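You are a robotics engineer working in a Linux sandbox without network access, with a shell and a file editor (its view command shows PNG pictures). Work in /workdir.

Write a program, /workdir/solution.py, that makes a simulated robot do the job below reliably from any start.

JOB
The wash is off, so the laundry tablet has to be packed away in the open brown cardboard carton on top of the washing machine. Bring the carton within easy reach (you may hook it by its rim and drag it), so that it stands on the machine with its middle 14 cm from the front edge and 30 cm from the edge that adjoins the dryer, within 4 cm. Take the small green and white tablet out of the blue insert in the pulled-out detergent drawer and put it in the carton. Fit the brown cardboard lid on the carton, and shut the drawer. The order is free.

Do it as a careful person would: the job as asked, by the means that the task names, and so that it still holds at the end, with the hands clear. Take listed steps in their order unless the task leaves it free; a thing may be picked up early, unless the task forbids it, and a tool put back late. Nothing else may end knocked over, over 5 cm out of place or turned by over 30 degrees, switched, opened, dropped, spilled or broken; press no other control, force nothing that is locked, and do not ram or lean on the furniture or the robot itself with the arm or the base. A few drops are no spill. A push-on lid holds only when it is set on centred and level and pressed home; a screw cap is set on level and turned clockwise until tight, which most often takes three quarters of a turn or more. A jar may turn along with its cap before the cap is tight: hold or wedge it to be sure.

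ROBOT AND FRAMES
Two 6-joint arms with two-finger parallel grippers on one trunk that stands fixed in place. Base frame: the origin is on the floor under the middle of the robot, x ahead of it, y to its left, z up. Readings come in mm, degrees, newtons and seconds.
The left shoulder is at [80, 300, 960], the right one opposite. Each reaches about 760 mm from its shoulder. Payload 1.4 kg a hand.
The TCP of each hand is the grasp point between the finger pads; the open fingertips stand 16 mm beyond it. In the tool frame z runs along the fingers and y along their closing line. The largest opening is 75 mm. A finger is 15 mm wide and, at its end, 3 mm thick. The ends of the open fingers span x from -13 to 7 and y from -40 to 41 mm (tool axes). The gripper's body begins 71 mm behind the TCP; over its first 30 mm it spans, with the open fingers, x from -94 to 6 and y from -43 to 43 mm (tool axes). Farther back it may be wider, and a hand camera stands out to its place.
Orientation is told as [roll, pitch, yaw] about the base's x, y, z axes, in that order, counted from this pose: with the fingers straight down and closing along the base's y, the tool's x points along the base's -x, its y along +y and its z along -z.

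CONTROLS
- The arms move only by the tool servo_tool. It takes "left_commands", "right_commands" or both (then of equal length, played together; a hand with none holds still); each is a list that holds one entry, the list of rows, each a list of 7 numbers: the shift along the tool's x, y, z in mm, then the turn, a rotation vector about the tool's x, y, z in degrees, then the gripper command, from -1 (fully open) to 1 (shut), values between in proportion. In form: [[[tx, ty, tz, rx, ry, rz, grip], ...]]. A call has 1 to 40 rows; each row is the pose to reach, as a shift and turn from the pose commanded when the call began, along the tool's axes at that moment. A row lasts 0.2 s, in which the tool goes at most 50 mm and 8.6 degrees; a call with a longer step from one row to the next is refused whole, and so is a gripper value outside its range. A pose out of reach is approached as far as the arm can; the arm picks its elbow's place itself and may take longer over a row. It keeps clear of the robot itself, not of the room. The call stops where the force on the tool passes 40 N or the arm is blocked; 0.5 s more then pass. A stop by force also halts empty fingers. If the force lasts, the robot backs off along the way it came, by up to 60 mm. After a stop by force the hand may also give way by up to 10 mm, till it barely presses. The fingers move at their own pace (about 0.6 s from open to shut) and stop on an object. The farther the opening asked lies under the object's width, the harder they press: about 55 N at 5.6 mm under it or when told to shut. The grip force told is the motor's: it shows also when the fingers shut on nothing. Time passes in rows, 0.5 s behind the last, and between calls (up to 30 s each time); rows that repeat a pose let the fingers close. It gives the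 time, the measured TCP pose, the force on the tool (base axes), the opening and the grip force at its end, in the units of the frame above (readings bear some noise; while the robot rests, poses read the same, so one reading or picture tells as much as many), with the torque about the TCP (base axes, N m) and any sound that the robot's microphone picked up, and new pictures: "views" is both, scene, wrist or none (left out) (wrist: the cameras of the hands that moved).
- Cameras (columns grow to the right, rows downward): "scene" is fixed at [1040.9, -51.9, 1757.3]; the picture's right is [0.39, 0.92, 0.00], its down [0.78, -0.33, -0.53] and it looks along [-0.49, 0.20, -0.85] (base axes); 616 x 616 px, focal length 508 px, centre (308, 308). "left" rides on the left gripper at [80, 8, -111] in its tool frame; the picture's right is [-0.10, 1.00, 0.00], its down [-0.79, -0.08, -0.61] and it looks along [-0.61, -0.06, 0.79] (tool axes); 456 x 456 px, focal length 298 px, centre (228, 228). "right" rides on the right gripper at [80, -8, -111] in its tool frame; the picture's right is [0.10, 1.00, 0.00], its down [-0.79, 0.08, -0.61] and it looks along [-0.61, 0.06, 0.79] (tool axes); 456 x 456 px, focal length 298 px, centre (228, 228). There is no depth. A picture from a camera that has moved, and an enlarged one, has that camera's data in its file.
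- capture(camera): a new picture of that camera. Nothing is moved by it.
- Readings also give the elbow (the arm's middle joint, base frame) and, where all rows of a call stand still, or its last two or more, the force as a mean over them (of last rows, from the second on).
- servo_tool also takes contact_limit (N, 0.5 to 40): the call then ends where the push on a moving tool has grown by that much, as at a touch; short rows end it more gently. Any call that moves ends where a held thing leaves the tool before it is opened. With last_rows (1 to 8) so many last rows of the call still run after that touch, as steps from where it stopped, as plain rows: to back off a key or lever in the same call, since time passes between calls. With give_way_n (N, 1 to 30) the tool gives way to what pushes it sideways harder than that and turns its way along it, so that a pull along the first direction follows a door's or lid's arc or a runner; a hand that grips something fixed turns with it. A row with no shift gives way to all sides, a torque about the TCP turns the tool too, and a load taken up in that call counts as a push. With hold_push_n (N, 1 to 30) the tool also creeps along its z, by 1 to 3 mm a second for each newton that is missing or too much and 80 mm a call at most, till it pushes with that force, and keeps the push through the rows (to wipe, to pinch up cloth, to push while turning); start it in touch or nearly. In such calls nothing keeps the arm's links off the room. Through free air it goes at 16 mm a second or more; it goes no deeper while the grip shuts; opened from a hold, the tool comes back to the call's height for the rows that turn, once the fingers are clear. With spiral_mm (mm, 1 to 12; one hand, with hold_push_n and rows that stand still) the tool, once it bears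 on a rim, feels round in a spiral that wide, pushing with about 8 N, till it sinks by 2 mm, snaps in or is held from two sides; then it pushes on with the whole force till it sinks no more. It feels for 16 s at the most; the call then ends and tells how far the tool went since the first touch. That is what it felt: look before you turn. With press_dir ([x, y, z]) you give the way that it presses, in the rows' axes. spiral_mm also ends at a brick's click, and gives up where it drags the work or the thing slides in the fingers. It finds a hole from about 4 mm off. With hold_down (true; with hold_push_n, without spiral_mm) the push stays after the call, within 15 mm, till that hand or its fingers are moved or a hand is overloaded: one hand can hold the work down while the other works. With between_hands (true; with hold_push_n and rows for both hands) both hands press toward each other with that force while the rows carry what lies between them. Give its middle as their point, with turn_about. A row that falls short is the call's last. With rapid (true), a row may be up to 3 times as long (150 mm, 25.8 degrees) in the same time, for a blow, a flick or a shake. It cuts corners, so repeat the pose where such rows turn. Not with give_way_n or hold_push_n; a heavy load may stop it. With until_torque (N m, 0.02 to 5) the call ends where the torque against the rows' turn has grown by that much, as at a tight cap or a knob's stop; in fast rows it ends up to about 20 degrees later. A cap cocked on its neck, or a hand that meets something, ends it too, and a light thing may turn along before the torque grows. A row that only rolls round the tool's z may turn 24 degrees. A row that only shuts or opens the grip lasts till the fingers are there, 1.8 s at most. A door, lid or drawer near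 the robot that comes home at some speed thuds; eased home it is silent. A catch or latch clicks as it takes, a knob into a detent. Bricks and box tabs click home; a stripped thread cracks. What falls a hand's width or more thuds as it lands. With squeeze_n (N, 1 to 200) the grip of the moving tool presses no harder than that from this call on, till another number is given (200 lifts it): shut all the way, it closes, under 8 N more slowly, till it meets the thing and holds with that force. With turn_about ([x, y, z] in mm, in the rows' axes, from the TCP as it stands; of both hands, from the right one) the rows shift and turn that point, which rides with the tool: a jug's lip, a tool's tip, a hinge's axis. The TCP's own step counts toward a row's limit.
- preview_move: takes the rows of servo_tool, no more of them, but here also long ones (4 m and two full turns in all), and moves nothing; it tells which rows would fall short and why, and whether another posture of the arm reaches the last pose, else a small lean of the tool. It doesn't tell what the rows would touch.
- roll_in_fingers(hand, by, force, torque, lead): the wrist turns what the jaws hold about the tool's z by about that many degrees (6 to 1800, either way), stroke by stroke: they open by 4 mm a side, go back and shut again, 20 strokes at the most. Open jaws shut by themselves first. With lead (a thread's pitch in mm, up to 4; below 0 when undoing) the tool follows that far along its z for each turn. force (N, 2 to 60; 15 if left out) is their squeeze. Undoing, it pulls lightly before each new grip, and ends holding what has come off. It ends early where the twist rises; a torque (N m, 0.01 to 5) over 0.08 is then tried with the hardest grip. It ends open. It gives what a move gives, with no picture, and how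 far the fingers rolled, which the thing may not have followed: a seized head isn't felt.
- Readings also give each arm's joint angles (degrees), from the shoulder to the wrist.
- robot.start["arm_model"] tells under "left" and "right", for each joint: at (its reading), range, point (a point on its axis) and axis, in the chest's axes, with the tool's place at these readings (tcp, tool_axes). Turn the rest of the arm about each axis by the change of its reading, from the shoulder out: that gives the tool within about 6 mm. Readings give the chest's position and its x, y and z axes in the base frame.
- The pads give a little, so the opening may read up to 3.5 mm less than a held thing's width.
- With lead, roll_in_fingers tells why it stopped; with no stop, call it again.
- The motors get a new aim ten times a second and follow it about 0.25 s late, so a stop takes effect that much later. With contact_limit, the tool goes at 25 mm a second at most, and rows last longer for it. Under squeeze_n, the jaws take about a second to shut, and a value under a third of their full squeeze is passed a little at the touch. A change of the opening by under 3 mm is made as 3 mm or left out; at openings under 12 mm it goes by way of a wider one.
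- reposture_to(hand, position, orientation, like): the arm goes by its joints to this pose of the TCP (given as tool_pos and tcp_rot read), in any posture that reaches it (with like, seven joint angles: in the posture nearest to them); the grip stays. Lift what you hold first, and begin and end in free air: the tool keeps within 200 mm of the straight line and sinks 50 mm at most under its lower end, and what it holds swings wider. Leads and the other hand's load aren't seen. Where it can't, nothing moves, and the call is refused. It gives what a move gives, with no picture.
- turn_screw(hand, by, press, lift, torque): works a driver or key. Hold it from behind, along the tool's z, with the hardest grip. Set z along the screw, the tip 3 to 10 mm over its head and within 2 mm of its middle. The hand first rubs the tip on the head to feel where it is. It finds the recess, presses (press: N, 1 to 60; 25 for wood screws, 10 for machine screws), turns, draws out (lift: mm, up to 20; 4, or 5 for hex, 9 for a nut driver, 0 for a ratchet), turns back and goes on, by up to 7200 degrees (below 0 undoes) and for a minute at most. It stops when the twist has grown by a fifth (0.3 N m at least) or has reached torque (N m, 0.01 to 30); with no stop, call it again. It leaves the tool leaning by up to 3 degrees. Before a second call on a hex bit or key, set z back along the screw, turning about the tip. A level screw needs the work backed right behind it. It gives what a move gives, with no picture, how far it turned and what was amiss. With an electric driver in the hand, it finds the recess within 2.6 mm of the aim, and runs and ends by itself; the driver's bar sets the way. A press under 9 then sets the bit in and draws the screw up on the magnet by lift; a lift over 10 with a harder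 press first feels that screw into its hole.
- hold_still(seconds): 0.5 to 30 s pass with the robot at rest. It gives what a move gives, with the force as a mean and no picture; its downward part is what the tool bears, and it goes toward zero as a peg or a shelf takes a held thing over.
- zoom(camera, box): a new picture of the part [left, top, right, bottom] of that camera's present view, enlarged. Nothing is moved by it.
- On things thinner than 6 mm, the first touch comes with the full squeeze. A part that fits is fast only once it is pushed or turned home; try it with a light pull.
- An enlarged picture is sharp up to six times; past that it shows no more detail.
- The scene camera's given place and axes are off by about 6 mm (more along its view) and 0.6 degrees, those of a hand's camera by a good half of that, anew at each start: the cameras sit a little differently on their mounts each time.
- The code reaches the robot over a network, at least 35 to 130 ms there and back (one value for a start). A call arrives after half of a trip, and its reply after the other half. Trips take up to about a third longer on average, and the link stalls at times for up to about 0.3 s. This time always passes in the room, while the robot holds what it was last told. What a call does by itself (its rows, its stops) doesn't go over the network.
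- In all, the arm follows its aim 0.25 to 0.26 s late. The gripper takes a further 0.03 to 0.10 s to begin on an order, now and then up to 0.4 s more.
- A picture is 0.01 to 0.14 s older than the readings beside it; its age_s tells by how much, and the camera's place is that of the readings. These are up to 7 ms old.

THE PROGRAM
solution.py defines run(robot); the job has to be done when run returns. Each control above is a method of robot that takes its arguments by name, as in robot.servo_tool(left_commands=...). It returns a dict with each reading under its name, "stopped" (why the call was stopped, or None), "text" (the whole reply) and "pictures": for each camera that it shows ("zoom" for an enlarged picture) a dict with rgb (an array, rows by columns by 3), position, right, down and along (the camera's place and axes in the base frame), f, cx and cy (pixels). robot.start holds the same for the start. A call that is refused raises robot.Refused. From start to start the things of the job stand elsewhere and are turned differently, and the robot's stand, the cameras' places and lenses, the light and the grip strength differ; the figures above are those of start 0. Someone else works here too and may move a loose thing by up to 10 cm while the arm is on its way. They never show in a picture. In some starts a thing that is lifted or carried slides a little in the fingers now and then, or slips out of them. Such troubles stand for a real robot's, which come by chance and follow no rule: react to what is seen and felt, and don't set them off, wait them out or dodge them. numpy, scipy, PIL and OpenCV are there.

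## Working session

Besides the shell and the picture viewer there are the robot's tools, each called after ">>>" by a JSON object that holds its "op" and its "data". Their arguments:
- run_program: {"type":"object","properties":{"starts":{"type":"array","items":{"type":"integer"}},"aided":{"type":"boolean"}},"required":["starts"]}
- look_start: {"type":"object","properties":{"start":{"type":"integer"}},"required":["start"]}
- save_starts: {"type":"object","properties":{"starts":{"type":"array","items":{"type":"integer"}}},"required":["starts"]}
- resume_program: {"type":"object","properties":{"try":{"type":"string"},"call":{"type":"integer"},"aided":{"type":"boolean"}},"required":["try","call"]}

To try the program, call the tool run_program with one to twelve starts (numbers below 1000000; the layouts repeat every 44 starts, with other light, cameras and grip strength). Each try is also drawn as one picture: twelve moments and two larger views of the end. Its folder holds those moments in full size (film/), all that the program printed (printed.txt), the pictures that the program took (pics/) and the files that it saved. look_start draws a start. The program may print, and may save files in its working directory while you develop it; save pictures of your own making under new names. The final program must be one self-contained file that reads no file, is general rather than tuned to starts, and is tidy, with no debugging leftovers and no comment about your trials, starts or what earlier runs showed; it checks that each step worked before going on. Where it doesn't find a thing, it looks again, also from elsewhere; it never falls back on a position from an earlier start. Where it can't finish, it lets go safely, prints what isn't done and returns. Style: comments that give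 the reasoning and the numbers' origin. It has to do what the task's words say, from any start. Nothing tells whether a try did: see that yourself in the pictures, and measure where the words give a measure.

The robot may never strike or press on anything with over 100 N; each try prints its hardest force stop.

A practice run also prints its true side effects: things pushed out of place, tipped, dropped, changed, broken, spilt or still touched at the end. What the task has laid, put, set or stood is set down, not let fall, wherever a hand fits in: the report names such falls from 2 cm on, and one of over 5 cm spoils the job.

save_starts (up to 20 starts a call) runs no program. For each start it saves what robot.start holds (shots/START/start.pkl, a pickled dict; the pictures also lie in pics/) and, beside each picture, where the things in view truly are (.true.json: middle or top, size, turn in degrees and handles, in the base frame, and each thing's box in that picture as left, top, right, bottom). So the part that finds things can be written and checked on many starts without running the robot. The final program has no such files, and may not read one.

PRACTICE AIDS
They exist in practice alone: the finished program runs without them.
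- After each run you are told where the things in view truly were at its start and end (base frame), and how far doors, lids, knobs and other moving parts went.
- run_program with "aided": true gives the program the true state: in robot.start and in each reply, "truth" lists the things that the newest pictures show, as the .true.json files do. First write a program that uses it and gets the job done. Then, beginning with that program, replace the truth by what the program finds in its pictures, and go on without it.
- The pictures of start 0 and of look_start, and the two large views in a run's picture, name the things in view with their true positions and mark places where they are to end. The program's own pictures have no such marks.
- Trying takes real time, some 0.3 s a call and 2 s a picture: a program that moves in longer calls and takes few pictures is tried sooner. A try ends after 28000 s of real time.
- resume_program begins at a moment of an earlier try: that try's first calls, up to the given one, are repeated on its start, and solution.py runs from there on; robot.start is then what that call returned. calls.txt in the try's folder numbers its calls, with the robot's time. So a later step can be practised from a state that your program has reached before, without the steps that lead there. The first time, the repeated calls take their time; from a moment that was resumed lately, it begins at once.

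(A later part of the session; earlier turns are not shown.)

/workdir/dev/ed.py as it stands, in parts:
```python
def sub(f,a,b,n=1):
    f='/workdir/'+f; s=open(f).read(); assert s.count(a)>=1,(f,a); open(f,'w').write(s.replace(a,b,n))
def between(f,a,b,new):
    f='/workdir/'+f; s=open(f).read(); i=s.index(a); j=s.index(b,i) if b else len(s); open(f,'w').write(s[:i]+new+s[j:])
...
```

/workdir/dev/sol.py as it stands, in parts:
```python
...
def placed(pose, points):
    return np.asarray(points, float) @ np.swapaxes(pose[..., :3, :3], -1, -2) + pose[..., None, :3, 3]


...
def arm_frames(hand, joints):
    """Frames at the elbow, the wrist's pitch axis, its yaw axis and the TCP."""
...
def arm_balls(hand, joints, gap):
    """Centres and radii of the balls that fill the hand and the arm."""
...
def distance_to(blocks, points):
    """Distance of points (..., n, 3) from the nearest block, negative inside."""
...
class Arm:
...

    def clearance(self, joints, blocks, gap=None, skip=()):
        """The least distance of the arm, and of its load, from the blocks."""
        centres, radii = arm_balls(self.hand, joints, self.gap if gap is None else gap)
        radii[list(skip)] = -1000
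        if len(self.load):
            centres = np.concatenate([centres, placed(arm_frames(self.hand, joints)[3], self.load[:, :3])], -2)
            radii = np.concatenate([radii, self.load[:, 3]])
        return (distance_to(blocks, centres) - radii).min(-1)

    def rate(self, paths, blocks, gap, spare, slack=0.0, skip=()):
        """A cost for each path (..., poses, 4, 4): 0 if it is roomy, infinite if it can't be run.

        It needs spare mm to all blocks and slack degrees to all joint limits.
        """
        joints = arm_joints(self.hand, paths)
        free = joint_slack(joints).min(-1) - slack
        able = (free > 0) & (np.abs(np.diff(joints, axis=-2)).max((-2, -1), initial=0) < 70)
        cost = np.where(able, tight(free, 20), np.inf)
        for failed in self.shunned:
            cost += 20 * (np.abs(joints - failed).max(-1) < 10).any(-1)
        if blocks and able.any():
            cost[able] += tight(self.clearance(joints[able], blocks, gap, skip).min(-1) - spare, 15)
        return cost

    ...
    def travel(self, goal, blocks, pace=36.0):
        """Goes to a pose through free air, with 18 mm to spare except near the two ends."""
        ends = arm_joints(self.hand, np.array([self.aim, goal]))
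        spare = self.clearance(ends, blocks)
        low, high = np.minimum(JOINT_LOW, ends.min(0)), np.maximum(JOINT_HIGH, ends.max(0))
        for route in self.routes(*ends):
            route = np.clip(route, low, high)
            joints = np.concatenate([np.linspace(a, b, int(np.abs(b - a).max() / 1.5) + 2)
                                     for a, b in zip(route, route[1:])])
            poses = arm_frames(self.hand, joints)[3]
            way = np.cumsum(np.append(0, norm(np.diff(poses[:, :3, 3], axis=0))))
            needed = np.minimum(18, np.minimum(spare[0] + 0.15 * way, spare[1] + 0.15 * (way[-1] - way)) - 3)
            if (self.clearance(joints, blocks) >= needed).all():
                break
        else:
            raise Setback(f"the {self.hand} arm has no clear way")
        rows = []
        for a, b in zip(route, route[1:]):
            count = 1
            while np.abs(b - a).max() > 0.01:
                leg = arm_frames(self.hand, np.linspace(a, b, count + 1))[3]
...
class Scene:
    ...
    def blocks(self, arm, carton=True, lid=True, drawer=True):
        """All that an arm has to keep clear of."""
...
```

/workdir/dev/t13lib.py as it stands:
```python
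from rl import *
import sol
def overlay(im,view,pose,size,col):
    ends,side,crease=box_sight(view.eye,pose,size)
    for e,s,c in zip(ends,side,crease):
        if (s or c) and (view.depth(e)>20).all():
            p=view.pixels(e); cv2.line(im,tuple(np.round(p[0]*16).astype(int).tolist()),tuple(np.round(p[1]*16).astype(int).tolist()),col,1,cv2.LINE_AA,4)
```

```bash
cd /workdir; cat src/60_plan.py
```

```text
# ---------------------------------------------------------------- planning

# A plan for one hand: its cost, the arm, and the tool's poses in their order.
Plan = namedtuple("Plan", "cost arm poses")
NO_PLAN = Plan(np.inf, None, None)

WALL_GAP = 50.0                             # opening round the carton's wall: 24 mm a side
LID_GAP = 62.0                              # and round the lid's edge: 18 mm a side
LID_BITE = 19.0                             # how far the fingertips reach in under and over the lid
OVERHANG = 30.0                             # of the lid as it is laid on: the finger stays outside
NUDGE_GAP = 16.0                            # two tips, one over the other, can't both miss a skirt
STAND_OFF = 16.0                            # the fingertips may truly be this far ahead of their reading
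NEAR_GOAL, GOOD_ENOUGH = 25.0, 32.0         # the rest of the 40 mm is for the errors of measuring
NEAR_STAGE = 17.0
ROOMY = 16.0                                # a plan that costs less has about half its margins to spare


def cheapest(arm, paths, cost):
    if not cost.size:
        return NO_PLAN
    best = np.unravel_index(np.argmin(cost), cost.shape)
    return Plan(cost[best], arm, paths[best])


def cheapest_few(cost, most=None):
    """The places of the finite costs, the cheapest first."""
    return np.argsort(cost)[:np.isfinite(cost).sum()][:most]


def best_of(plans):
    return min(plans, key=lambda plan: plan.cost, default=NO_PLAN)


def backed(tools, back, up):
    return shift(z=up) @ tools @ shift(z=-back)


def tip_at(spots, axes, inset=0.0):
    """Tool poses that put the point inset mm behind the fingertips on the spots."""
    return moved(spots) @ axes @ shift(z=inset - TIP)


def wall_grasps():
    """Pinches of the carton's walls in its frame, the TCP 13 mm under the rim, and their costs."""
    side, along, slant, roll = combinations((0, 90, 180, 270), np.linspace(-1, 1, 9), np.arange(21, 160, 6), (0, 180))
    length, width = (np.where(side % 180, CARTON[1 - i], CARTON[i]) / 2 for i in (0, 1))
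    grasps = (turn("z", side) @ shift(along * (length - 24), width - CARD / 2, CARTON[2] / 2 - 13)
              @ pointing(0, slant, roll))
    room = hand_room(grasps, hollow(np.eye(4), CARTON, CARD), WALL_GAP)
    cost = tight(room - 6, 12) + 2 * along ** 2 + np.abs(slant - 90) / 25
    return grasps[np.isfinite(cost)], cost[np.isfinite(cost)]


def lid_grasps():
    """Pinches of the lid's edge in its frame: the grasps, the way out through that edge, and costs."""
    edge, along, slant, roll = combinations((0, 90, 180, 270), (-1, -0.7, -0.35, 0, 0.35, 0.7, 1),
                                            np.arange(-45, 46, 15), (-90, 90))
    depth, length = (np.where(edge % 180, LID[1 - i], LID[i]) / 2 for i in (0, 1))
    frame = turn("z", edge)
    grasps = frame @ shift(depth, along * (length - 14)) @ pointing(180 + slant, 0, roll) @ shift(z=LID_BITE - TIP)
    out = frame[:, :3, 0].round()
    room = hand_room(askew(0 * out, OVERHANG * out) @ grasps, hollow(np.eye(4), CARTON, CARD), WIDEST)
    cost = (tight(room - 5, 6) + tight(hand_room(grasps, [(np.eye(4), LID)], LID[2], FINGERS) - 12, 10)
            + (slant / 20) ** 2 + 4 * along ** 2)
    good = np.isfinite(cost)
    return grasps[good], out[good], cost[good]


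def lid_fittings(out):
    """The four ways (..., 4, stages, 4, 4) to lay on the lid held toward out, in the carton's frame.

    It leans to one side by more than the skirt's height and comes down 14 mm beyond that wall.
    It is drawn 8 mm past the touch, which pulls the carton square, and levelled while the pull
    goes on, so that the other skirt passes its wall.  The far skirt lies on the rim throughout.
    """
    lean, beyond, lift = np.array([(25, 14, 50), (25, 14, 7), (25, -8, 7), (0, -22, 1)]).T[..., None]
    out = out[..., None, None, :] * np.array([1, 1, -1, -1])[:, None, None]
    side = np.cross([0, 0, 1], out) * np.array([1, -1, 1, -1])[:, None, None]
    lids = askew(10 * out + lean * side, OVERHANG * out + beyond * side)
    return shift(z=lift[:, 0]) @ lids @ turn("z", np.array([[0], [0], [180], [180]]))


class Planner:
    """Searches hand poses and places for the things.  It moves nothing."""

    def __init__(self, scene, arms):
        self.scene, self.arms = scene, list(arms.values())
        self.wall_grasps, self.lid_grasps = wall_grasps(), lid_grasps()

    def on_machine(self, x, y, height, yaw):
        """Upright poses at places in the machine's frame; the yaw counts in the base frame."""
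        x, y = np.broadcast_arrays(x, y)
        return standing(*placed(self.scene.machine, np.stack([x, y, 0 * x + height], -1)).T, yaw)

    def rest(self, arm):
        """Folded poses clear of the work, those first that hide the least of it from the camera."""
        scene = self.scene
        swing, shoulder, elbow = combinations(np.arange(-100, 101, 20.0), (-50, -30, -10), (105, 130))
        joints = np.stack([swing, shoulder, elbow, 0 * swing + 70, 0 * swing, 0 * swing], -1)
        x, y, z = combinations(np.linspace(LEFT - 40, RIGHT - 40, 9), np.linspace(-40, BACK - 20, 9), (TOP - 40, RIM))
        work = placed(scene.machine, np.stack([x, y, z], -1))
        centres, radii = arm_balls(arm.hand, joints, WIDEST)
        apart = (norm(centres[:, :, None] - work) - radii[:, None]).min((1, 2))
        cost = (200 * scene.hidden(centres, radii, work) + np.abs(swing) / 25 + tight(apart, 200)
                + tight(arm.clearance(joints, scene.blocks(arm), WIDEST) - 25, 30))
        return arm_frames(arm.hand, joints[cheapest_few(cost)])[3]

    # -- sliding and dragging

    def slide(self, way):
        """A shut fingertip on the lid, which is to go a way: its poses from pressing to lifting."""
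        scene = self.scene
        x, y = combinations(np.linspace(-1, 1, 5) * (LID[0] / 2 - 22), np.linspace(-1, 1, 5) * (LID[1] / 2 - 20))
        borne = np.array([scene.footing(way[[0, len(way) // 2, -1]], LID, load).min() for load in zip(x, y)])
        spots, cost = np.stack([x, y, 0 * x + LID[2] / 2], -1), np.hypot(x, y) / 12 + tight(borne - 15, 25)
        if scene.covered and len(way) > 1:
            # Friction alone hardly moves the shut carton, so the tip had best hang over its trailing edge.
            back = (inverse(way[-1]) @ way[0])[:3, 3] * [1, 1, 0]
            rays = placed(turn("z", np.arange(-30, 31, 10)), [back / norm(back)])[:, 0]
            reach = np.abs(rays / (LID / 2 + 13))
            square = np.abs(back / norm(back))[np.argmax(reach, -1)]
            spots = np.vstack([spots, rays / reach.max(-1)[:, None] + [0, 0, LID[2] / 2 - 5]])
            cost = np.append(cost + 100, np.abs(np.arange(-30, 31, 10)) / 4 + tight(square - 0.6, 0.4))
        spot, aside, dip, roll = combinations(cheapest_few(cost), (-25, 0, 25), (78, 65, 52, 40, 31, 24), (0, 90, -90))
        spots = np.swapaxes(placed(way, spots[spot]), 0, 1)
        cost = cost[spot] + ((78 - dip) / 14) ** 2 + np.abs(aside) / 25 + np.abs(roll) / 45
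        plans = []
        for arm in self.arms:
            axes = pointing(bearing(arm.hand, spots[:, len(way) // 2]) + aside, dip, roll)
            touch = tip_at(spots, axes[:, None])
            paths = np.concatenate([shift(z=40) @ touch[:, :1], touch, shift(z=30) @ touch[:, -1:]], 1)
            above = hand_room(touch[:, 0], [(way[0], LID)], 0, FINGER_ENDS)
            blocks = scene.blocks(arm, lid=False, carton=not scene.covered)
            plans.append(cheapest(arm, paths, cost + tight(above - 3, 10)
                                  + arm.rate(paths[:, ::2], blocks, 0, 12, skip=FINGER_ENDS)))
        return best_of(plans)

    def drag(self, way):
        """A pinch of the carton's wall that takes it a way: its poses from above it to above it."""
        grasps, cost = self.wall_grasps
        held = way @ grasps[:, None]
        paths = np.concatenate([backed(held[:, :1], 55, 12), held, backed(held[:, -1:], 55, 12)], 1)
        return best_of(cheapest(arm, paths, cost + arm.rate(paths[:, ::2], self.scene.blocks(arm, carton=False),
                                                            WALL_GAP, 12)) for arm in self.arms)

    # -- the tablet

    def peek(self, point):
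        """A pose from which a hand's camera looks down on a point, as steeply as the arm allows."""
        plans = []
        for arm in self.arms:
            back, aside, height, dip, roll = combinations(np.arange(0, 201, 40), (-60, 0, 60), (170, 230, 290),
                                                          np.arange(30, 121, 15), (0, 60, -60, 100, -100))
            frame = moved(point) @ turn("z", bearing(arm.hand, point))
            tools = frame @ shift(-back, aside, height) @ pointing(0, dip, roll) @ moved(-HAND_CAMERA[:3, 3])
            sight = placed(inverse(tools @ HAND_CAMERA), [point])[:, 0]
            off_axis = np.degrees(np.arccos(sight[:, 2] / norm(sight)))
            # The fingers fill the lower part of the picture.
            cost = 40 * np.hypot(back, aside) / height + tight(27 - off_axis, 12) + height / 100 + 20 * (sight[:, 1] > 0)
            tools, cost = tools[np.isfinite(cost), None], cost[np.isfinite(cost)]
            plans.append(cheapest(arm, tools, cost + arm.rate(tools, self.scene.blocks(arm), WIDEST, 25)))
        return best_of(plans)

    def pick_tablet(self, arm, tablet):
        """Above the tablet and round it, the tips 2 mm over the floor; with the width taken and the play."""
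        scene = self.scene
        way, skew, dip, lean = combinations((0, 90, 180, 270), (-24, -12, 0, 12, 24), np.arange(40, 115, 6), (-12, 0, 12))
        grasps = tablet @ pointing(way + skew, dip) @ turn("x", lean) @ shift(z=7 - TIP)
        paths = np.stack([backed(grasps, 30, 35), backed(grasps, 12, 14), grasps], 1)
        cost = (skew / 12) ** 2 + (lean / 6) ** 2 + ((dip - 90) / 20) ** 2
        floor = tablet[2, 3] - TABLET[2] / 2
        # The floor that the tablet lies on is meant to be neared, so the blocks end below it.
        blocks = [(pose @ shift(z=-12) if abs(pose[2, 3] + size[2] / 2 - floor) < 4 else pose, size)
                  for pose, size in scene.blocks(arm)]
        options = []
        for across, play in itertools.product((0, 1), (26, 20, 15)):
            chosen = way % 180 == 90 * (1 - across)
            rating = arm.rate(paths[chosen], blocks, TABLET[across] + play, 2) + (26 - play) ** 2 / 20
            options.append((cheapest(arm, paths[chosen], cost[chosen] + rating), TABLET[across], play))
        return min(options, key=lambda option: option[0].cost)

    def put_tablet(self, arm, carton, gap, margin=0.0):
        """From above the rim down to the carton's floor.  Far out the hand has to come in flatter."""
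        walls = hollow(carton, CARTON, CARD)[:4]
        x, y, aside, dip, roll = combinations(np.linspace(-60, 60, 7), np.linspace(-26, 26, 5), np.linspace(-30, 30, 5),
                                              (46, 52, 58, 65, 74, 84), np.linspace(-90, 90, 9))
        spots = placed(carton, np.stack([x, y, 0 * x + CARD + 18 - CARTON[2] / 2], -1))
        frames = moved(spots) @ turn("z", bearing(arm.hand, spots) + aside)
        ends = frames @ pointing(0, dip, roll) @ shift(z=7 - TIP)
        cost = arm.rate(ends[:, None], [], gap, 0, margin) + np.hypot(x, y) / 30 + np.abs(roll) / 45
        able = np.isfinite(cost)
        cost[able] += tight(hand_room(ends[able], walls, gap) - 8 - margin, 15)
        i, back, flatter = combinations(cheapest_few(cost, 40), (0, 25, 50), (0, 12, 24, 36))
        up = np.linspace(1, 0, 5)[:, None]
        paths = np.swapaxes(frames[i] @ shift(-back * up, 0, 114 * up) @ pointing(0, dip[i] - flatter * up, roll[i])
                            @ shift(z=7 - TIP), 0, 1)
        cost = (cost[i] / 2 + flatter / 14 + tight(hand_room(paths, walls, gap).min(-1) - 8 - margin, 15)
                + arm.rate(paths, self.scene.blocks(arm, carton=False), gap, 10, margin, FINGER_ENDS))
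        return cheapest(arm, paths, cost)

    def relay_tablet(self, pick, gap, other):
        """From above down to a free place on the machine's top where the other hand can take it."""
        scene, arm = self.scene, pick.arm
        x, y, yaw = combinations(np.arange(LEFT + 45, RIGHT - 40, 25), np.arange(SHOULDER + 45, 400, 25), np.arange(0, 360, 20))
        places = self.on_machine(x, y, TOP + TABLET[2] / 2, yaw)
        things = [(scene.carton, CARTON), (scene.lid, LID)] + [scene.soap] * (scene.soap is not None)
        cost = (tight(distance_to(things, places[:, :3, 3]) - 45, 40)
                + tight(640 - norm(places[:, :2, 3] - arm_base(other.hand)[:2]), 250))
        places, cost = places[np.isfinite(cost)], cost[np.isfinite(cost)]
        paths = shift(z=np.array([55, 25, 3])) @ (places @ inverse(scene.tablet) @ pick.poses[-1])[:, None]
        cost += arm.rate(paths, scene.blocks(arm), gap, 10, skip=FINGERS)
        for i in cheapest_few(cost, 30):
            if self.pick_tablet(other, places[i])[0].cost < 25:
                return paths[i]
        return None

    def packing_way(self, pickers, relay=None):
        """A way for the carton to a place near its goal where the tablet can be set down in it."""
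        scene = self.scene
        stage = scene.local(scene.stage)
        x, y, twist = combinations(stage[0] + np.arange(-224, 161, 32), stage[1] + np.arange(-64, 241, 32),
                                   (0, -30, 30, -60, 60))
        places = self.on_machine(x, y, TOP + CARTON[2] / 2, yaw_of(scene.carton) + twist)
        reach = np.min([norm(places[:, :2, 3] - arm_base(arm.hand)[:2]) for arm, _ in pickers], 0)
        cost = (np.minimum(scene.off_stage(places), 60) / 6 + scene.off_stage(places) / 60 + np.abs(twist) / 15
                + norm(places[:, :2, 3] - scene.carton[:2, 3]) / 60 + tight(640 - reach, 90)
                + tight(scene.footing(places, CARTON) - 40, 20)
                + tight(footprint_gap(places, CARTON, scene.lid, LID) - 15, 15))
        if relay is not None:
            cost += tight(footprint_gap(places, CARTON, relay[-1], 0 * TABLET) - 55, 20)
        for i in cheapest_few(cost, 200):
            way = scene.way(scene.carton, places[i], CARTON, (scene.lid, LID))
            if (way is not None and any(self.put_tablet(arm, places[i], gap, 3).cost < ROOMY + 4 for arm, gap in pickers)
                    and np.isfinite(self.drag(way[:6]).cost)):
                return way
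        return None

    def clearing_way(self):
        """A way for the lid to the machine's front left, where it leaves the carton room."""
        scene = self.scene
        x, y = combinations(np.arange(-60, 41, 20.0), np.arange(170, 300, 20.0))
        places = self.on_machine(x, y, TOP + LID[2] / 2, yaw_of(scene.lid))
        cost = x / 4 + y / 8 + tight(scene.footing(places, LID) - 35, 20)
        for i in cheapest_few(cost):
            if norm(places[i, :2, 3] - scene.lid[:2, 3]) < 30:
                break
            way = scene.way(scene.lid, places[i], LID, (scene.carton, CARTON))
            if way is not None and np.isfinite(self.slide(way[:6]).cost):
                return way
        return None

    # -- the drawer

    def push_drawer(self):
        """A shut fingertip on the panel, beside or over the handle: before it, on it, and home."""
        scene = self.scene
        spot, aside, dip, roll = combinations(range(3), np.arange(-70, 71, 10), np.arange(0, 71, 10), np.arange(-90, 91, 30))
        x, z = np.array([(-64, 790), (0, 801), (64, 790)])[spot].T
        axes = pointing(90 + aside, dip, roll)
        home = scene.machine @ tip_at(np.stack([x, 0 * x + PANEL_FACE + DRAWER_TRAVEL, z], -1), axes)
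        back = np.array([scene.drawer_out + 30, scene.drawer_out, scene.drawer_out / 2, 0])
        paths = moved(-back[:, None] * scene.machine[:3, 1]) @ home[:, None]
        # A push across the fingers bends the soft wrist, so they should point along the runners.
        cost = 40 * (1 - axes[:, 1, 2]) + np.abs(x) / 40 + np.abs(roll) / 90
        cost += tight(hand_room(home, scene.drawer_blocks(0)[1:], 0) - 3, 8)
        cost += tight(hand_room(home, scene.blocks(self.arms[0], drawer=False)[:1], 0, FINGER_ENDS) - 6, 15)
        paths, cost = paths[np.isfinite(cost)], cost[np.isfinite(cost)]
        return best_of(cheapest(arm, paths, cost + arm.rate(paths, scene.blocks(arm, drawer=False), 0, 6, skip=FINGER_ENDS))
                       for arm in self.arms)

    # -- the lid

    def lid_picks(self, arm, lids, margin):
        """For each place of the lid and each grasp: the poses before it, on it and lifted, and a cost."""
        grasps, _, cost = self.lid_grasps
        dips = np.array([3.0, 12.0])
        tools = shift(z=3) @ lids[:, None, None] @ grasps[:, None] @ turn("x", np.outer(grasps[:, 2, 1], dips))
        paths = np.stack([tools @ shift(z=-45), tools, shift(z=45) @ tools], -3)
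        rating = np.full(tools.shape[:3], np.inf)
        over = self.scene.inset((tools @ shift(z=TIP))[..., :3, 3]) < -8
        rating[over] = arm.rate(paths[over], self.scene.blocks(arm, lid=False, carton=False), LID_GAP, 3 + margin, margin)
        rating += dips / 4
        best = np.argmin(rating, -1)
        return np.take_along_axis(paths, best[..., None, None, None, None], 2)[:, :, 0], rating.min(-1) + cost

    def nudge(self, carton, lid, out, length):
        """Fingertips that push the lid's skirt on one side in by a length: clear of it, close, and done."""
        along, aside, dip, roll = combinations((-0.25, 0, 0.25), np.arange(-105, 106, 15), (4, 12, 22, 34, 48, 62), (-90, 90))
        cost = 60 * along ** 2 + (aside / 25) ** 2 + (dip / 18) ** 2
        # A lid that is turned on the carton is pushed toward the end that stands out.
        along = np.clip(along - 0.15 * wrapped(yaw_of(lid) - yaw_of(carton), 180), -0.7, 0.7)
        inward = -carton[:3, :3] @ out
        lid = lid @ turn("z", 180 * (lid[:3, 0] @ carton[:3, 0] < 0))
        spots = placed(lid, (out + along[:, None] * np.cross([0, 0, 1], out)) * LID / 2)
        axes = pointing(np.degrees(np.arctan2(inward[1], inward[0])) + aside, dip, roll)
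        # Fingers that come from the side or from above touch with their flanks.
        touch = tip_at(spots - np.outer(10 * (1 - axes[:, :3, 2] @ inward), inward), axes)
        paths = moved(np.outer((-2 * STAND_OFF, -STAND_OFF, length), inward)) @ touch[:, None]
        cost += tight(hand_room(touch, [(lid, LID), (carton, CARTON)], NUDGE_GAP, FINGER_ENDS) - 5, 10)
        paths, cost = paths[np.isfinite(cost)], cost[np.isfinite(cost)]
        return best_of(cheapest(arm, paths, cost + arm.rate(paths, self.scene.blocks(arm, carton=False, lid=False),
                                                            NUDGE_GAP, 14)) for arm in self.arms)

    def seating_way(self, sides):
        """A way for the lid, still askew and taking the carton along, to where a low side can be reached."""
        scene = self.scene
        x, y = combinations(np.arange(-20, 280, 30.0), np.arange(160, 470, 30.0))
        places = self.on_machine(x, y, TOP + CARTON[2] / 2, yaw_of(scene.carton))
        on_carton, steps = inverse(scene.carton) @ scene.lid, (inverse(scene.carton) @ places)[:, :3, 3]
        # Moved toward a low side, the lid would slide off.
        cost = (norm(steps) / 20 + tight(scene.footing(places, CARTON) - 45, 20)
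                + tight(0.3 * norm(steps) - (steps @ np.transpose(sides)).max(-1), 1))
        for i in cheapest_few(cost):
            cost[i] += min(self.nudge(places[i], places[i] @ on_carton, side, 20).cost for side in sides)
        ways = (scene.way(scene.carton, places[i], CARTON, None) for i in cheapest_few(cost))
        return next((way @ on_carton for way in ways if way is not None), None)

    def lay_lid(self, arm, grasp, carton):
        """The lid's poses while it is laid on, so that it can be pushed home; None if there are none."""
        grasps, outs, _ = self.lid_grasps
        best, least = None, np.inf
        for lids in carton @ lid_fittings(outs[grasp]):
            cost = arm.rate((lids @ grasps[grasp])[None], self.scene.blocks(arm, carton=False, lid=False), LID[2], 6)[0]
            if cost < least:
                # The lid overhangs toward out, and at first also toward the side that it leans to.
                first, last = (inverse(carton) @ lids[[0, -1]])[:, :3, 3] * [1, 1, 0]
                side = ((first - last) / norm(first - last)).round()
                out = np.cross([0, 0, 1], side) * np.sign(np.cross([0, 0, 1], side) @ last)
                after = carton @ moved(-18 * side - 8 * out)
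                home, spare = (self.nudge(after, after @ askew(SKIRT * way, OVERHANG * way), way, OVERHANG).cost
                               for way in (out, side))
                cost += home + min(spare / 2, 8) + self.scene.off_goal(after) / 4
            if cost < least:
                best, least = lids, cost
        return best

    def lid_plans(self):
        """Where lid and carton should stand for one grasp to take the lid up and put it on.

        Yields the pick and the two places, the cheapest first; a place is None where the thing
        can stay.  Places yet to be reached get wider margins, since they are reached only roughly.
        """
        scene = self.scene
        grasps, outs, _ = self.lid_grasps
        x, y = np.hstack([combinations(np.arange(-50, 151, 20.0), np.arange(124, 185, 10.0)),
                          combinations(np.arange(-77, -20, 10.0), np.arange(190, 460, 30.0))])
        lids = self.on_machine(x, y, TOP + LID[2] / 2, yaw_of(scene.lid))
        lids = np.concatenate([[scene.lid], lids[scene.footing(lids, LID) >= 23]])
        lid_cost = 20 + norm(lids[:, :2, 3] - scene.lid[:2, 3]) / 60 + tight(scene.footing(lids, LID) - 21, 20)
        lid_cost[0] = tight(scene.footing(scene.lid, LID) - 4, 1)
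        # Failing all places at the stage, the lid is put on elsewhere and the shut carton moved.
        stage = scene.stage
        ring = [(0, 0), *itertools.product((10, 28, 56), range(0, 360, 60))]
        spot, twist = combinations(range(len(ring)), np.arange(-90, 90, 15.0))
        radius, way = np.array(ring)[spot].T
        spots = placed(moved(stage) @ turn("z", yaw_of(scene.machine) + way) @ shift(radius), [[0, 0, CARTON[2] / 2]])[:, 0]
        cartons = np.concatenate([[scene.carton], standing(*spots.T, yaw_of(scene.carton) + twist)])
        off = scene.off_stage(cartons)
        carton_cost = (np.append(0, 20 + np.abs(twist) / 8) + off / 4 + 45 * (off > NEAR_STAGE)
                       + np.maximum(scene.beyond_goal(cartons), 0) + tight(scene.footing(cartons, CARTON) - 40, 10))
        apart = footprint_gap(lids[:, None], LID, cartons, CARTON) - 12
        apart[0, 0] += 8
        base = lid_cost[:, None] + carton_cost + tight(apart, 10)

        options = []
        for arm in self.arms:
            picks, pick_cost = (np.concatenate(parts) for parts in
                                zip(self.lid_picks(arm, lids[:1], 0), self.lid_picks(arm, lids[1:], 4)))
            useful = cheapest_few(pick_cost.min(0), 70)
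            if not len(useful):
                continue
            paths = cartons[:, None, None, None] @ lid_fittings(outs[useful])[:, :, (0, 1, 3)] @ grasps[useful, None, None]
            slack = np.append(0, np.full(len(cartons) - 1, 6))[:, None, None]
            fit_cost = arm.rate(paths, scene.blocks(arm)[:1], LID[2], 8, slack).min(-1)
            total = pick_cost[:, None, useful] + fit_cost
            for i, j in np.argwhere(np.isfinite(base + total.min(-1))):
                g = useful[np.argmin(total[i, j])]
                options.append((Plan(base[i, j] + total[i, j].min(), arm, picks[i, g]), g, i, j))
        for pick, g, i, j in sorted(options, key=lambda option: option[0].cost):
            yield pick, g, lids[i] if i else None, cartons[j] if j else None
```

```bash
cd /workdir; cat src/30_vision.py
```

```text
# ---------------------------------------------------------------- pictures

# What an edge looks like, as weights on the step from outside to inside in tan, in blue and in
# brightness, and on a step of either sign in brightness and in tan.  A weight is the inverse of
# a clear step's slope, in shares of white per pixel.
TAN_EDGE = (35, -8, 0, 0, 0)
BLUE_EDGE = (0, 25, 0, 0, 0)
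BRIGHT_EDGE = (0, 0, 25, 0, 0)
ANY_EDGE = (0, 0, 0, 25, 20)


class View:
    """A picture with its camera, and its colours as measures that vanish on white and grey."""

    def __init__(self, picture, camera_error=np.zeros(6), white=None):
        told = np.eye(4)
        told[:3] = np.transpose([picture[key] for key in ("right", "down", "along", "position")])
        self.camera = nudged(told, camera_error)
        self.focal, self.centre = picture["f"], np.array([picture["cx"], picture["cy"]]) - 0.5
        rgb = picture["rgb"].astype(np.float32)
        if white is None:                   # the brightest quarter is mostly the white machines
            total = rgb.sum(2)
            white = np.median(rgb[total >= np.percentile(total, 75)], 0)
        self.white = white
        red, green, blue = np.moveaxis(rgb / np.float32(white), -1, 0)
        self.bright = (red + green + blue) / 3
        self.tan = (green - blue) - 0.4 * (red - green)     # the red term drops the wooden floor
        self.blue = blue - red
        self.green = np.minimum(green - red, 2.5 * (green - blue) + 0.6 * (green - red))
        self.lime = (green - blue) - 2.5 * (red - green)
        self.cover = np.full(red.shape, 1e6, np.float32)    # depth of whatever hides the things

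    def cardboard(self, strict):
        """From +1 where a pixel is tan to -1 where it isn't; 0 where the arms hide it.

        Cardboard has 0.1 to 0.2 of tan for its brightness, the floor and wall under 0.06.
        Brightly lit sides are washed out, but stay warmer than the machine's top; with strict
        under 1 paler ones count too.
        """
        tan, blue, bright = (cv2.GaussianBlur(image, (0, 0), 1.0) for image in (self.tan, self.blue, self.bright))
        vote = np.maximum((tan / (bright + 0.15) - 0.075) / 0.03,
                          np.minimum((-blue / strict - 0.085) / 0.03, (bright - 0.82) / 0.05))
        return np.clip(vote, -1, 1) * (self.cover > 1e5)

    @property
    def eye(self):
        return self.camera[:3, 3]

    def depth(self, points):
        return (points - self.eye) @ self.camera[:3, 2]

    def pixels(self, points, camera=None):
        camera = self.camera if camera is None else camera
        seen = (points - camera[:3, 3]) @ camera[:3, :3]
        return self.centre + self.focal * seen[..., :2] / np.maximum(seen[..., 2:], 1)

    def on_level(self, pixels, height):
        rays = np.insert((pixels - self.centre) / self.focal, 2, 1, -1) @ self.camera[:3, :3].T
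        return self.eye + rays * (height - self.eye[2]) / rays[..., 2:]

    def hide_balls(self, centres, radii):
        depths, pixels = self.depth(centres), self.pixels(centres)
        for i in np.argsort(-depths):
            if depths[i] > 50:              # 6 mm more for the error of the arm's readings
                disc = np.zeros(self.cover.shape, np.uint8)
                cv2.circle(disc, pixels[i].astype(int), int((radii[i] + 6) * self.focal / depths[i]), 1, -1)
                self.cover[(disc > 0) & (self.cover > depths[i])] = depths[i]

    def outline(self, pose, size):
        """A mask of the pixels that a box covers."""
        mask = np.zeros(self.cover.shape, np.uint8)
        hull = cv2.convexHull(np.round(self.pixels(placed(pose, corners(size)))).astype(np.int32))
        return cv2.fillConvexPoly(mask, hull, 1) > 0

    def shows(self, points):
        return sample(self.cover, self.pixels(points), cv2.INTER_NEAREST) > self.depth(points)


def sample(image, pixels, how=cv2.INTER_LINEAR):
    """The image at (..., 2) pixels; NaN outside."""
    spots = np.float32(pixels).reshape(-1, 2)
    rows = np.resize(spots, (len(spots) // 512 + 1, 512, 2))
    values = cv2.remap(image, rows, None, how, borderMode=cv2.BORDER_CONSTANT, borderValue=np.nan)
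    return values.ravel()[:len(spots)].reshape(pixels.shape[:-1])


def blobs(mask):
    """The pixels of each patch of a mask, the largest first."""
    count, labels, stats, _ = cv2.connectedComponentsWithStats(np.uint8(mask))
    order = 1 + np.argsort(-stats[1:count, cv2.CC_STAT_AREA])
    return [np.argwhere(labels == label)[:, ::-1].astype(float) for label in order[:5]]


def pieces(start, end, length=30.0):
    """An edge cut into short pieces (n, 2, 3), leaving out its very ends."""
    start, end = np.array(start, float), np.array(end, float)
    count = max(1, round(norm(end - start) / length))
    points = start + (end - start) * np.linspace(0.06, 0.94, count + 1)[:, None]
    return np.stack([points[:-1], points[1:]], 1)


def box_edges(size, length):
    """The pieces of a box's edges, with the normals of the faces to their left and right."""
    ends, faces, unit = [], [], np.eye(3)
    for axis, a, b in itertools.product(range(3), (-1, 1), (-1, 1)):
        first, second = a * unit[(axis + 1) % 3], b * unit[(axis + 2) % 3]
        middle, half = (first + second) * size / 2, np.cross(second, first) * size / 2
        cut = pieces(middle - half, middle + half, length)
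        ends.append(cut)
        faces += [(first, second)] * len(cut)
    return np.concatenate(ends), np.array(faces)


def box_sight(eye, poses, size):
    """A box's edge pieces in the base frame, and for each: +1 or -1 on the outline (the side on
    which the box lies in the picture), else 0; and whether it is a crease between two seen faces."""
    ends, faces = box_edges(size, np.clip(norm(poses[..., :3, 3] - eye).mean() / 15, 12, 30))
    sight = placed(inverse(poses), [eye]) - ends[:, 0]
    seen = np.einsum("...ni,nki->...nk", sight, faces) > 0
    world = placed(poses, ends.reshape(-1, 3)).reshape(poses.shape[:-2] + ends.shape)
    return world, seen[..., 0] * 1 - seen[..., 1] * 1, seen.all(-1)


def edge_normals(ends):
    along = ends[..., 1, :] - ends[..., 0, :]
    return np.stack([-along[..., 1], along[..., 0]], -1) / (norm(along)[..., None] + 1e-9)


def edge_strength(view, ends, looks, offsets):
    """For each piece (pixel ends), how well the picture shows its kind of edge at each offset."""
    along = ends[:, :1] + (ends[:, 1:] - ends[:, :1]) * np.linspace(0, 1, 9)[:, None]
    spots = along[:, :, None] + edge_normals(ends)[:, None, None] * offsets[:, None]
    tan, blue, bright = (np.nan_to_num(2 * gaussian_filter1d(sample(image, spots).mean(1), 1.8, order=1))
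                         for image in (view.tan, view.blue, view.bright))
    steps = np.stack([tan, blue, bright, np.abs(bright), np.abs(tan)], -1)
    return np.maximum(np.einsum("nok,nk->no", steps, looks), 0)


def fit_edges(view, project, looks, spread):
    """Finds the parameters that lay a model's edge pieces on the picture's edges.

    project gives the pieces' pixel ends for some parameters, and spread is how far from zero
    each parameter may well be.  Random draws find the right valley and ever narrower weighted
    least squares its bottom.  Gives the parameters and how well each piece is borne out (0 to 1).
    """
    spread = np.asarray(spread, float)
    unit, best = np.eye(len(spread)), np.zeros(len(spread))
    draws = np.random.default_rng(0).normal(size=(3000, len(spread))) * np.linspace(0, 1.3, 3000)[:, None]
    for coarse in (True, False, False):
        ends = project(best * spread)
        normals = edge_normals(ends)
        slopes = np.stack([100 * ((project((best + 0.01 * e) * spread) - ends).mean(1) * normals).sum(1)
                           for e in unit], 1)
        reach = np.clip(2.5 * norm(slopes).max(), 5, 70) if coarse else 5
        offsets = np.arange(-reach - 3, reach + 3, 0.5)
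        strength = edge_strength(view, ends, looks, offsets)
        before, after = np.roll(strength, 1, 1), np.roll(strength, -1, 1)
        peak = (strength >= before) & (strength > after) & (strength > 0.25) & (np.abs(offsets) < reach + 1)
        place = offsets + peak * 0.25 * (before - after) / np.minimum(before + after - 2 * strength, -1e-9)
        worth = peak * strength / (0.6 + strength)
        keep = np.argsort(-worth, 1)[:, :6]
        place, worth = np.take_along_axis(place, keep, 1), np.take_along_axis(worth, keep, 1)

        def pull(steps, width):
            miss = place - (steps @ slopes.T)[..., None]
            return worth * np.exp(-0.5 * (miss / width) ** 2)

        def merit(steps, width):
            return pull(steps, width).max(-1).sum(-1) - 0.5 * ((best + steps) ** 2).sum(-1)

        widest = max(reach / 8, 1.5)
        steps = draws[np.argsort(-merit(draws, widest))[:25]] if coarse else 0 * draws[:1]
        for width in np.geomspace(widest, 0.9, 12 if coarse else 4):
            weights = pull(steps, width)
            total = weights.sum(-1)
            aim = (weights * place).sum(-1) / (total + 1e-9)
            trust = total / (total + 0.2) / (0.6 * width) ** 2
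            steps = np.linalg.solve(np.einsum("sn,ni,nj->sij", trust, slopes, slopes) + unit,
                                    ((trust * aim) @ slopes - best)[..., None])[..., 0]
        step = steps[np.argmax(merit(steps, 1.2))]
        support = pull(step, 1.5).max(-1)
        best = best + step
    return best * spread, np.minimum(support / 0.45, 1)


def fit_box(view, guess, size, spread, others=(), behind=(), seen=None, pivot=(0, 0, 0), look=TAN_EDGE):
    """Fits a box.  Others may hide it; what is behind it only spoils the contrast.

    The spread counts about a pivot in the box's frame, and the edges in sight are those of the
    pose seen.  Gives the pose, the share of these that bear it out, and the share in sight.
    """
    seen = guess if seen is None else seen
    ends, side, crease = box_sight(view.eye, seen, size)
    middles = view.pixels(ends.mean(1))

    def over(boxes):
        mask = np.zeros(view.cover.shape, np.float32)
        for box in boxes:
            mask[view.outline(*box)] = 1
        return sample(cv2.dilate(mask, np.ones((7, 7))), middles) > 0

    local, faint = placed(inverse(seen), ends), over(behind)
    level, foot = np.abs(local[:, 1, 2] - local[:, 0, 2]) < 1, local[:, 0, 2] < 1 - size[2] / 2
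    local[crease, :, :2] *= 1 - 2 * BEVEL / size[:2]
    looks = np.where(((side == 0) | faint)[:, None], ANY_EDGE, np.outer(side, look))
    wanted = ((side != 0) | (crease & level)) & ~(faint & level & foot)
    used = wanted & view.shows(ends).all(1) & ~over(others)
    if used.sum() < 6:
        return guess, 0.0, 0.0
    frame, local = guess @ moved(pivot), local[used] - pivot
    step, support = fit_edges(view, lambda x: view.pixels(placed(nudged(frame, x), local)), looks[used], spread)
    return nudged(frame, step) @ inverse(moved(pivot)), support.mean(), used.sum() / wanted.sum()


def fit_box_loosely(view, guess, size, spread, pivot, steps, **options):
    """Fits a box that may be so far off that it shows other edges than its guess would.

    The fit starts from several steps aside and is run again with the edges that then show.  Of
    fits that are borne out alike, the nearest is taken.  Gives the pose and its support.
    """
    fits = []
    for start in moved(steps) @ guess:
        seen = fit_box(view, start, size, spread, pivot=pivot, **options)[0]
        pose, support, _ = fit_box(view, start, size, spread, seen=seen, pivot=pivot, **options)
        off = step_between(guess @ moved(pivot), pose @ moved(pivot))
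        fits.append((support - norm(off[:3]) / 250 - norm(off[3:]) / 200, pose, support))
    return max(fits, key=lambda fit: fit[0])[1:]


def search_box(view, machine, size, others=(), strict=1.0):
    """The likeliest poses of an upright tan box anywhere on the machine's top, the best first."""
    vote = view.cardboard(strict)
    for box in others:
        vote[view.outline(*box)] = 0
    x, y = combinations(np.arange(LEFT - 10, RIGHT + 60, 10.0), np.arange(FRONT, BACK + 20, 10.0))
    spots = placed(machine, np.stack([x, y, 0 * x + TOP + size[2] / 2], -1))
    spots = spots[sample(vote, view.pixels(spots)) >= 0]
    if not len(spots):
        return []
    index, yaw = combinations(np.arange(len(spots)), np.arange(0, 180, 7.5))
    poses = standing(*spots[index].T, yaw)
    body = np.stack(combinations(*[np.linspace(-0.42, 0.42, n) for n in (5, 4, 2)]), -1) * size
    score = np.nan_to_num(sample(vote, view.pixels(placed(poses, body)))).mean(-1)
    keep = np.argsort(-score)[:2500]
    poses, score = poses[keep], score[keep]
    ends, side, _ = box_sight(view.eye, poses, size)
    ends = view.pixels(ends)
    inward = edge_normals(ends) * side[..., None] * 7 * view.focal / view.depth(poses[0, :3, 3])
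    inside, outside = (np.nan_to_num(sample(vote, ends.mean(-2) + sign * inward)) for sign in (1, -1))
    score = score + ((inside - outside) * (side != 0)).sum(-1) / (side != 0).sum(-1)
    found = []
    for pose in poses[np.argsort(-score)[:200]]:
        if all(norm(pose[:3, 3] - other[:3, 3]) > 25 or abs(wrapped(yaw_of(pose) - yaw_of(other), 180)) > 20
               for other in found):
            found.append(pose)
    return found[:4]


def machine_edges(eye):
    """Edge pieces of the machine and the open drawer, and their looks, for an eye in its frame.

    Seen from above, each edge has its bright or blue side to the right.
    """
    h = INSERT_HALF
    lines = [((LEFT, BACK, 849), (RIGHT, BACK, 849), BRIGHT_EDGE),
             ((RIGHT, 118, 848), (LEFT, 118, 848), BRIGHT_EDGE),        # the groove behind the fascia
             ((LEFT, 113, 846), (RIGHT, 113, 846), BRIGHT_EDGE),
             ((RIGHT, BACK, 846), (RIGHT, 120, 846), BRIGHT_EDGE),
             ((486, 120, 848), (486, 520, 848), BRIGHT_EDGE),           # the dryer's edge
             ((-PANEL_HALF, -71, 818), (PANEL_HALF, -71, 818), BRIGHT_EDGE)]
    if eye[0] > LEFT:
        lines.append(((LEFT, 120, 850), (LEFT, BACK, 850), BRIGHT_EDGE))
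    ring = [(-h, -h), (-h, h), (h, h), (h, -h)]
    for a, b in zip(ring, ring[1:] + ring[:1]):
        out = np.add(a, b) / (2 * h)
        if out @ eye[:2] < h:               # the rim is the insert's outline on its far sides
            lines.append(((*(0.85 * np.array(a) + 0.15 * h * out), INSERT_RIM),
                          (*(0.85 * np.array(b) + 0.15 * h * out), INSERT_RIM), BLUE_EDGE))
    cuts = [pieces(a, b, 35) for a, b, _ in lines]
    return np.concatenate(cuts), np.array([line[2] for line, cut in zip(lines, cuts) for _ in cut], float)


def robot_edges(eye):
    """The outline of the robot's beam and posts, which are darker than the room."""
    ends, side, _ = box_sight(eye, *block(*BEAM))
    cuts = [np.where(side[:, None, None] > 0, ends, ends[:, ::-1])[side != 0]]
    for x, radius, low, high in POSTS:
        across = np.cross([x, 0, 0] - eye, [0, 0, 1])
        across *= radius / norm(across)
        cuts += [pieces([x, 0, low] - across, [x, 0, high] - across),
                 pieces([x, 0, high] + across, [x, 0, low] + across)]
    ends = np.concatenate(cuts)
    return ends, np.tile(-np.array(BRIGHT_EDGE), (len(ends), 1))


def find_machine(view):
    """The machine's pose: the blue insert gives its place, and its edges the way it faces."""
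    smooth = cv2.GaussianBlur(view.blue, (0, 0), 1.5)
    best, best_score = None, 0.35
    for patch in blobs(cv2.morphologyEx(np.uint8(smooth > 0.09), cv2.MORPH_CLOSE, np.ones((9, 9))))[:3]:
        spot = view.on_level(patch.mean(0), (INSERT_FLOOR + INSERT_RIM) / 2)
        if len(patch) < (50 * view.focal / view.depth(spot)) ** 2:
            continue
        poses = standing(spot[0], spot[1], 0, np.arange(0, 360, 5.0))
        x, y = combinations(np.linspace(LEFT + 20, RIGHT - 20, 12), np.linspace(FRONT + 10, BACK - 20, 10))
        level = sample(view.bright, view.pixels(placed(poses, np.stack([x, y, 0 * x + TOP], -1))))
        whiteness = np.nan_to_num(np.clip((level - 0.72) / 0.15, -1, 1)).mean(-1)
        for pose in poses[np.argsort(-whiteness)[:12]]:
            ends, looks = machine_edges(placed(inverse(pose), [view.eye])[0])
            used = view.shows(placed(pose, ends)).all(1)
            if used.sum() < 20:
                continue
            step, support = fit_edges(view, lambda s: view.pixels(placed(nudged(pose, s), ends[used])),
                                      looks[used], [12, 12, 5, 0.4, 0.4, 3])
            if support.mean() > best_score:
                best, best_score = nudged(pose, step * [1, 1, 0, 0, 0, 1]), support.mean()
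    return best


def calibrate(view, machine, boxes):
    """The camera's error and the machine's pose, from one fit to all straight edges in sight.

    The machine's top and the boxes on it fix the camera's height and lean; the robot's own frame
    ties it to the base frame.
    """
    frames = [np.eye(4), machine] + [pose for pose, _ in boxes]
    parts = [robot_edges(view.eye), machine_edges(placed(inverse(machine), [view.eye])[0])]
    for pose, size in boxes:
        ends, side, _ = box_sight(view.eye, pose, size)
        parts.append((placed(inverse(pose), ends[side != 0]), side[side != 0, None] * np.array(TAN_EDGE)))
    used = [view.shows(placed(frame, ends)).all(1) for frame, (ends, _) in zip(frames, parts)]

    def frame_at(values, i):
        x, y, yaw = values[3 + 3 * i:6 + 3 * i] if i else (0, 0, 0)
        return nudged(frames[i], np.array([x, y, 0, 0, 0, yaw]))

    def project(values):
        points = [placed(frame_at(values, i), parts[i][0][used[i]]) for i in range(len(frames))]
        return view.pixels(np.concatenate(points), nudged(view.camera, values[:6]))

    looks = np.concatenate([part[1][keep] for part, keep in zip(parts, used)])
    # The things were found with the camera as told, so they line up as they are, and only the
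    # robot may be far off.  The search therefore starts from joint shifts of camera and things.
    mix = np.eye(3 + 3 * len(frames))
    for i in range(1, len(frames)):
        lever = frames[i][:3, 3] - view.eye
        mix[3 + 3 * i:5 + 3 * i, :2] = np.eye(2)
        mix[3 + 3 * i:6 + 3 * i, 5] = np.radians(-lever[1]), np.radians(lever[0]), 1
        drop = view.eye[2] - TOP
        mix[3 + 3 * i:5 + 3 * i, 2] = lever[:2] / drop
        mix[3 + 3 * i, 4], mix[4 + 3 * i, 3] = -np.radians(drop), np.radians(drop)
    spread = [5, 5, 5, 0.4, 0.4, 0.4] + [4, 4, 0.6] * (len(frames) - 1)
    values, _ = fit_edges(view, lambda v: project(mix @ v), looks, spread)
    values = mix @ values
    return values[:6], frame_at(values, 1)
```

```bash
cd /workdir/dev; cat ed.py; cat wrap.py; cat t15.py; ls ../runs | tail -20
```

```text
def sub(f,a,b,n=1):
    f='/workdir/'+f; s=open(f).read(); assert s.count(a)>=1,(f,a); open(f,'w').write(s.replace(a,b,n))
def between(f,a,b,new):
    f='/workdir/'+f; s=open(f).read(); i=s.index(a); j=s.index(b,i) if b else len(s); open(f,'w').write(s[:i]+new+s[j:])
H,A,V,M,S,P,J=('src/'+n+'.py' for n in '10_head 20_arm 30_vision 40_motion 50_scene 60_plan 70_job'.split())
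"development wrapper: logs the calls, the steps and the truth; restores the state on a resume"
import sys,pickle,glob,os,time,traceback
import numpy as np
import sol
from sol import *
np.set_printoptions(linewidth=220,suppress=True)
NAMES={'keepsake box':'carton','keepsake box lid':'lid','laundry tablet':'tablet','washing machine detergent drawer':'drawer','detergent insert':'insert','laundry soap bar':'soap'}
class Proxy:
    def __init__(s,robot): s.r=robot; s.start=robot.start; s.Refused=robot.Refused; s.log=[]; s.T={}; s.n=0; s.job=None; s.note(robot.start); s.trace=open('trace.txt','w')
    def note(s,r):
        ch=[]
        for t in r.get('truth',[]) or []:
            k=NAMES.get(t['name'])
            if k:
                v=(t.get('centre'),t.get('yaw'),t.get('tilt'))
                if k not in s.T or v!=(s.T[k].get('centre'),s.T[k].get('yaw'),s.T[k].get('tilt')): ch.append(f"{k} {v}")
                s.T[k]=t
        return ch
    def __getattr__(s,name):
        def f(**k):
            r=getattr(s.r,name)(**k); s.n+=1; s.log.append((name,k,r)); ch=s.note(r)
            who=[x.name for x in traceback.extract_stack() if x.filename.endswith('sol.py')][2:-1]
            line=f"{s.n} {'.'.join(who)} "
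            for h in HANDS:
                if h+'_commands' in k:
                    extra=[l for l in r['text'].split('\n') if not l.startswith(('left_','right_','chest','time_s')) and 'joints allow' not in l]
                    line+=f"{h[0]} x{len(k[h+'_commands'][0])} t{r['time_s']} {r[h+'_tool_pos']} {r[h+'_tcp_rot']} F{r[h+'_wrist_force']} gap {r[h+'_finger_gap']} {r[h+'_grip_force']} {r['stopped'] or ''} {extra or ''}"
            print(line,*ch,file=s.trace,flush=True)
            return r
        return f
def err(p,t,period=180):
    if p is None or t is None: return None
    return np.append(p[:3,3]-t['centre'],wrapped(yaw_of(p)-t['yaw'],period)).round(1).tolist()
def where(sc,p): return None if p is None else f"({sc.local(p[:3,3])[0]:.0f},{sc.local(p[:3,3])[1]:.0f},{wrapped(yaw_of(p)-yaw_of(sc.machine),180):.0f})"
SC=('camera_error','white','machine','carton','lid','soap','insert','tablet','drawer_out','packed')
def run(robot,verbose=True):
    P=Proxy(robot); job=Job(P); sc=job.scene; states={}
    ns=job.next_step
    def key(r): return (round(r['time_s'],1),*r['left_tool_pos'],*r['right_tool_pos'])
    def next_step():
        states[key(job.link.readings)]=pickle.dumps(({k:getattr(sc,k) for k in SC},{k:v for k,v in job.__dict__.items() if k not in('link','arms','scene','planner','next_step','get_bearings')},{h:(a.aim,a.gap) for h,a in job.arms.items()}))
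        pickle.dump(states,open('states.pkl','wb'))
        t=time.process_time(); st=ns()
        e=' '.join(f"{k}{err(getattr(sc,k),P.T.get(k))}" for k in ('carton','lid','tablet') if k in P.T and not(k=='tablet' and sc.packed))
        d=''
        if st and len(st)>1 and isinstance(st[1],Plan) and st[1].arm:
            d=f"{st[1].arm.hand} c{st[1].cost:.0f} dip{np.degrees(np.arcsin(-st[1].poses[1][2,2])):.0f}"
            if len(st)>2 and isinstance(st[2],np.ndarray) and st[2].ndim==3: d+=' to '+where(sc,st[2][-1])
        print(f"[{P.n}] C{where(sc,sc.carton)} L{where(sc,sc.lid)} {e} -> {st and st[0].__name__} {d} {time.process_time()-t:.0f}s")
        return st
    job.next_step=next_step
    if robot.start['time_s']>1:
        best=(1e9,None)
        for f in sorted(glob.glob('/workdir/runs/*/states.pkl')):
            for k,v in pickle.load(open(f,'rb')).items():
                d=np.abs(np.subtract(k,key(robot.start))).sum()
                if d<=best[0]: best=(d,v,f)
        print('state',round(best[0],1),best[2],key(robot.start))
        a,b,c=pickle.loads(best[1]); sc.__dict__.update(a); job.__dict__.update(b)
        for h in c: job.arms[h].aim,job.arms[h].gap=c[h]
    try: job.work()
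    finally:
        for n,k,r in P.log:
            for p in r.get('pictures',{}).values(): p['rgb']=np.asarray(p['rgb'])
        pickle.dump(P.log,open('log.pkl','wb'))
from rl import *
from t13lib import overlay
ims=[]
for name in sys.argv[1:]:
    r=Run(name); last=None
    for k,(n,_,x) in enumerate(r.log,1):
        for t in x.get('truth') or []:
            if t['name']=='detergent insert' and (t['centre'],t['yaw'])!=last: last=(t['centre'],t['yaw']); print('   ',k,r.lines[k-1].split()[1],last)
        if 'find_tablet' in r.lines[k-1] and k<120:
            sc=r.scene(k) if k<12 else sc; view=sc.view(r.pic(k)); view.cover[:]=1e6
            p,sup,sh=fit_box(view,sc.insert,INSERT,FLAT_SPREAD,look=BLUE_EDGE)
            print(name,k,round(sup,2),round(sh,2),(p[:3,3]-last[0]).round(1),round(wrapped(yaw_of(p)-last[1],90),1))
            im=r.pic(k)['rgb'].copy(); overlay(im,view,p,INSERT,(0,255,0)); ims.append(im)
viz.grid(ims[::2][:8],'/tmp/p.png',n=4,sz=400)
018_start9
019_start9
020_start9
021_start9
022_start13
022_start14
022_start18
022_start21
022_start3
022_start38
022_start5
022_start9
023_start13
023_start38
023_start6
023_start7
024_start13
024_start14
024_start3
024_start38
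```

```bash
cd /workdir/dev; cat > /tmp/e1.py <<'EOF'
from ed import *
between(M,'    def clearance(self','    def rate(self','''    def clearance(self, joints, blocks, gap, skip=()):
        """The least distance of the arm from the blocks."""
        centres, radii = arm_balls(self.hand, joints, gap)
        radii[list(skip)] = -1000
        return (distance_to(blocks, centres) - radii).min(-1)

    def laden_clearance(self, joints, blocks):
        """The same with the fingers as they are, and with what they carry."""
        load = distance_to(blocks, placed(arm_frames(self.hand, joints)[3], self.load[:, :3])) - self.load[:, 3]
        return np.minimum(self.clearance(joints, blocks, self.gap), load.min(-1, initial=np.inf))

''')
sub(M,'spare = self.clearance(ends, blocks)','spare = self.laden_clearance(ends, blocks)')
sub(M,'if (self.clearance(joints, blocks) >= needed).all():','if (self.laden_clearance(joints, blocks) >= needed).all():')
EOF
python3 /tmp/e1.py 2>&1 || (cp /tmp/e1.py ./e1.py; python3 e1.py; rm e1.py)
grep -n "clearance" ../src/*.py
for r in 024_start3 024_start14 024_start38 024_start13; do echo == $r; grep -n "insert" ../runs/$r/trace.txt | cut -c1-330 | head -14; done
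```

```text
Traceback (most recent call last):
  File "/tmp/e1.py", line 1, in <module>
    from ed import *
ModuleNotFoundError: No module named 'ed'
../src/40_motion.py:112:    def clearance(self, joints, blocks, gap, skip=()):
../src/40_motion.py:118:    def laden_clearance(self, joints, blocks):
../src/40_motion.py:121:        return np.minimum(self.clearance(joints, blocks, self.gap), load.min(-1, initial=np.inf))
../src/40_motion.py:135:            cost[able] += tight(self.clearance(joints[able], blocks, gap, skip).min(-1) - spare, 15)
../src/40_motion.py:154:        spare = self.laden_clearance(ends, blocks)
../src/40_motion.py:163:            if (self.laden_clearance(joints, blocks) >= needed).all():
../src/60_plan.py:105:                + tight(arm.clearance(joints, scene.blocks(arm), WIDEST) - 25, 30))
== 024_start3
== 024_start14
== 024_start38
== 024_start13
```

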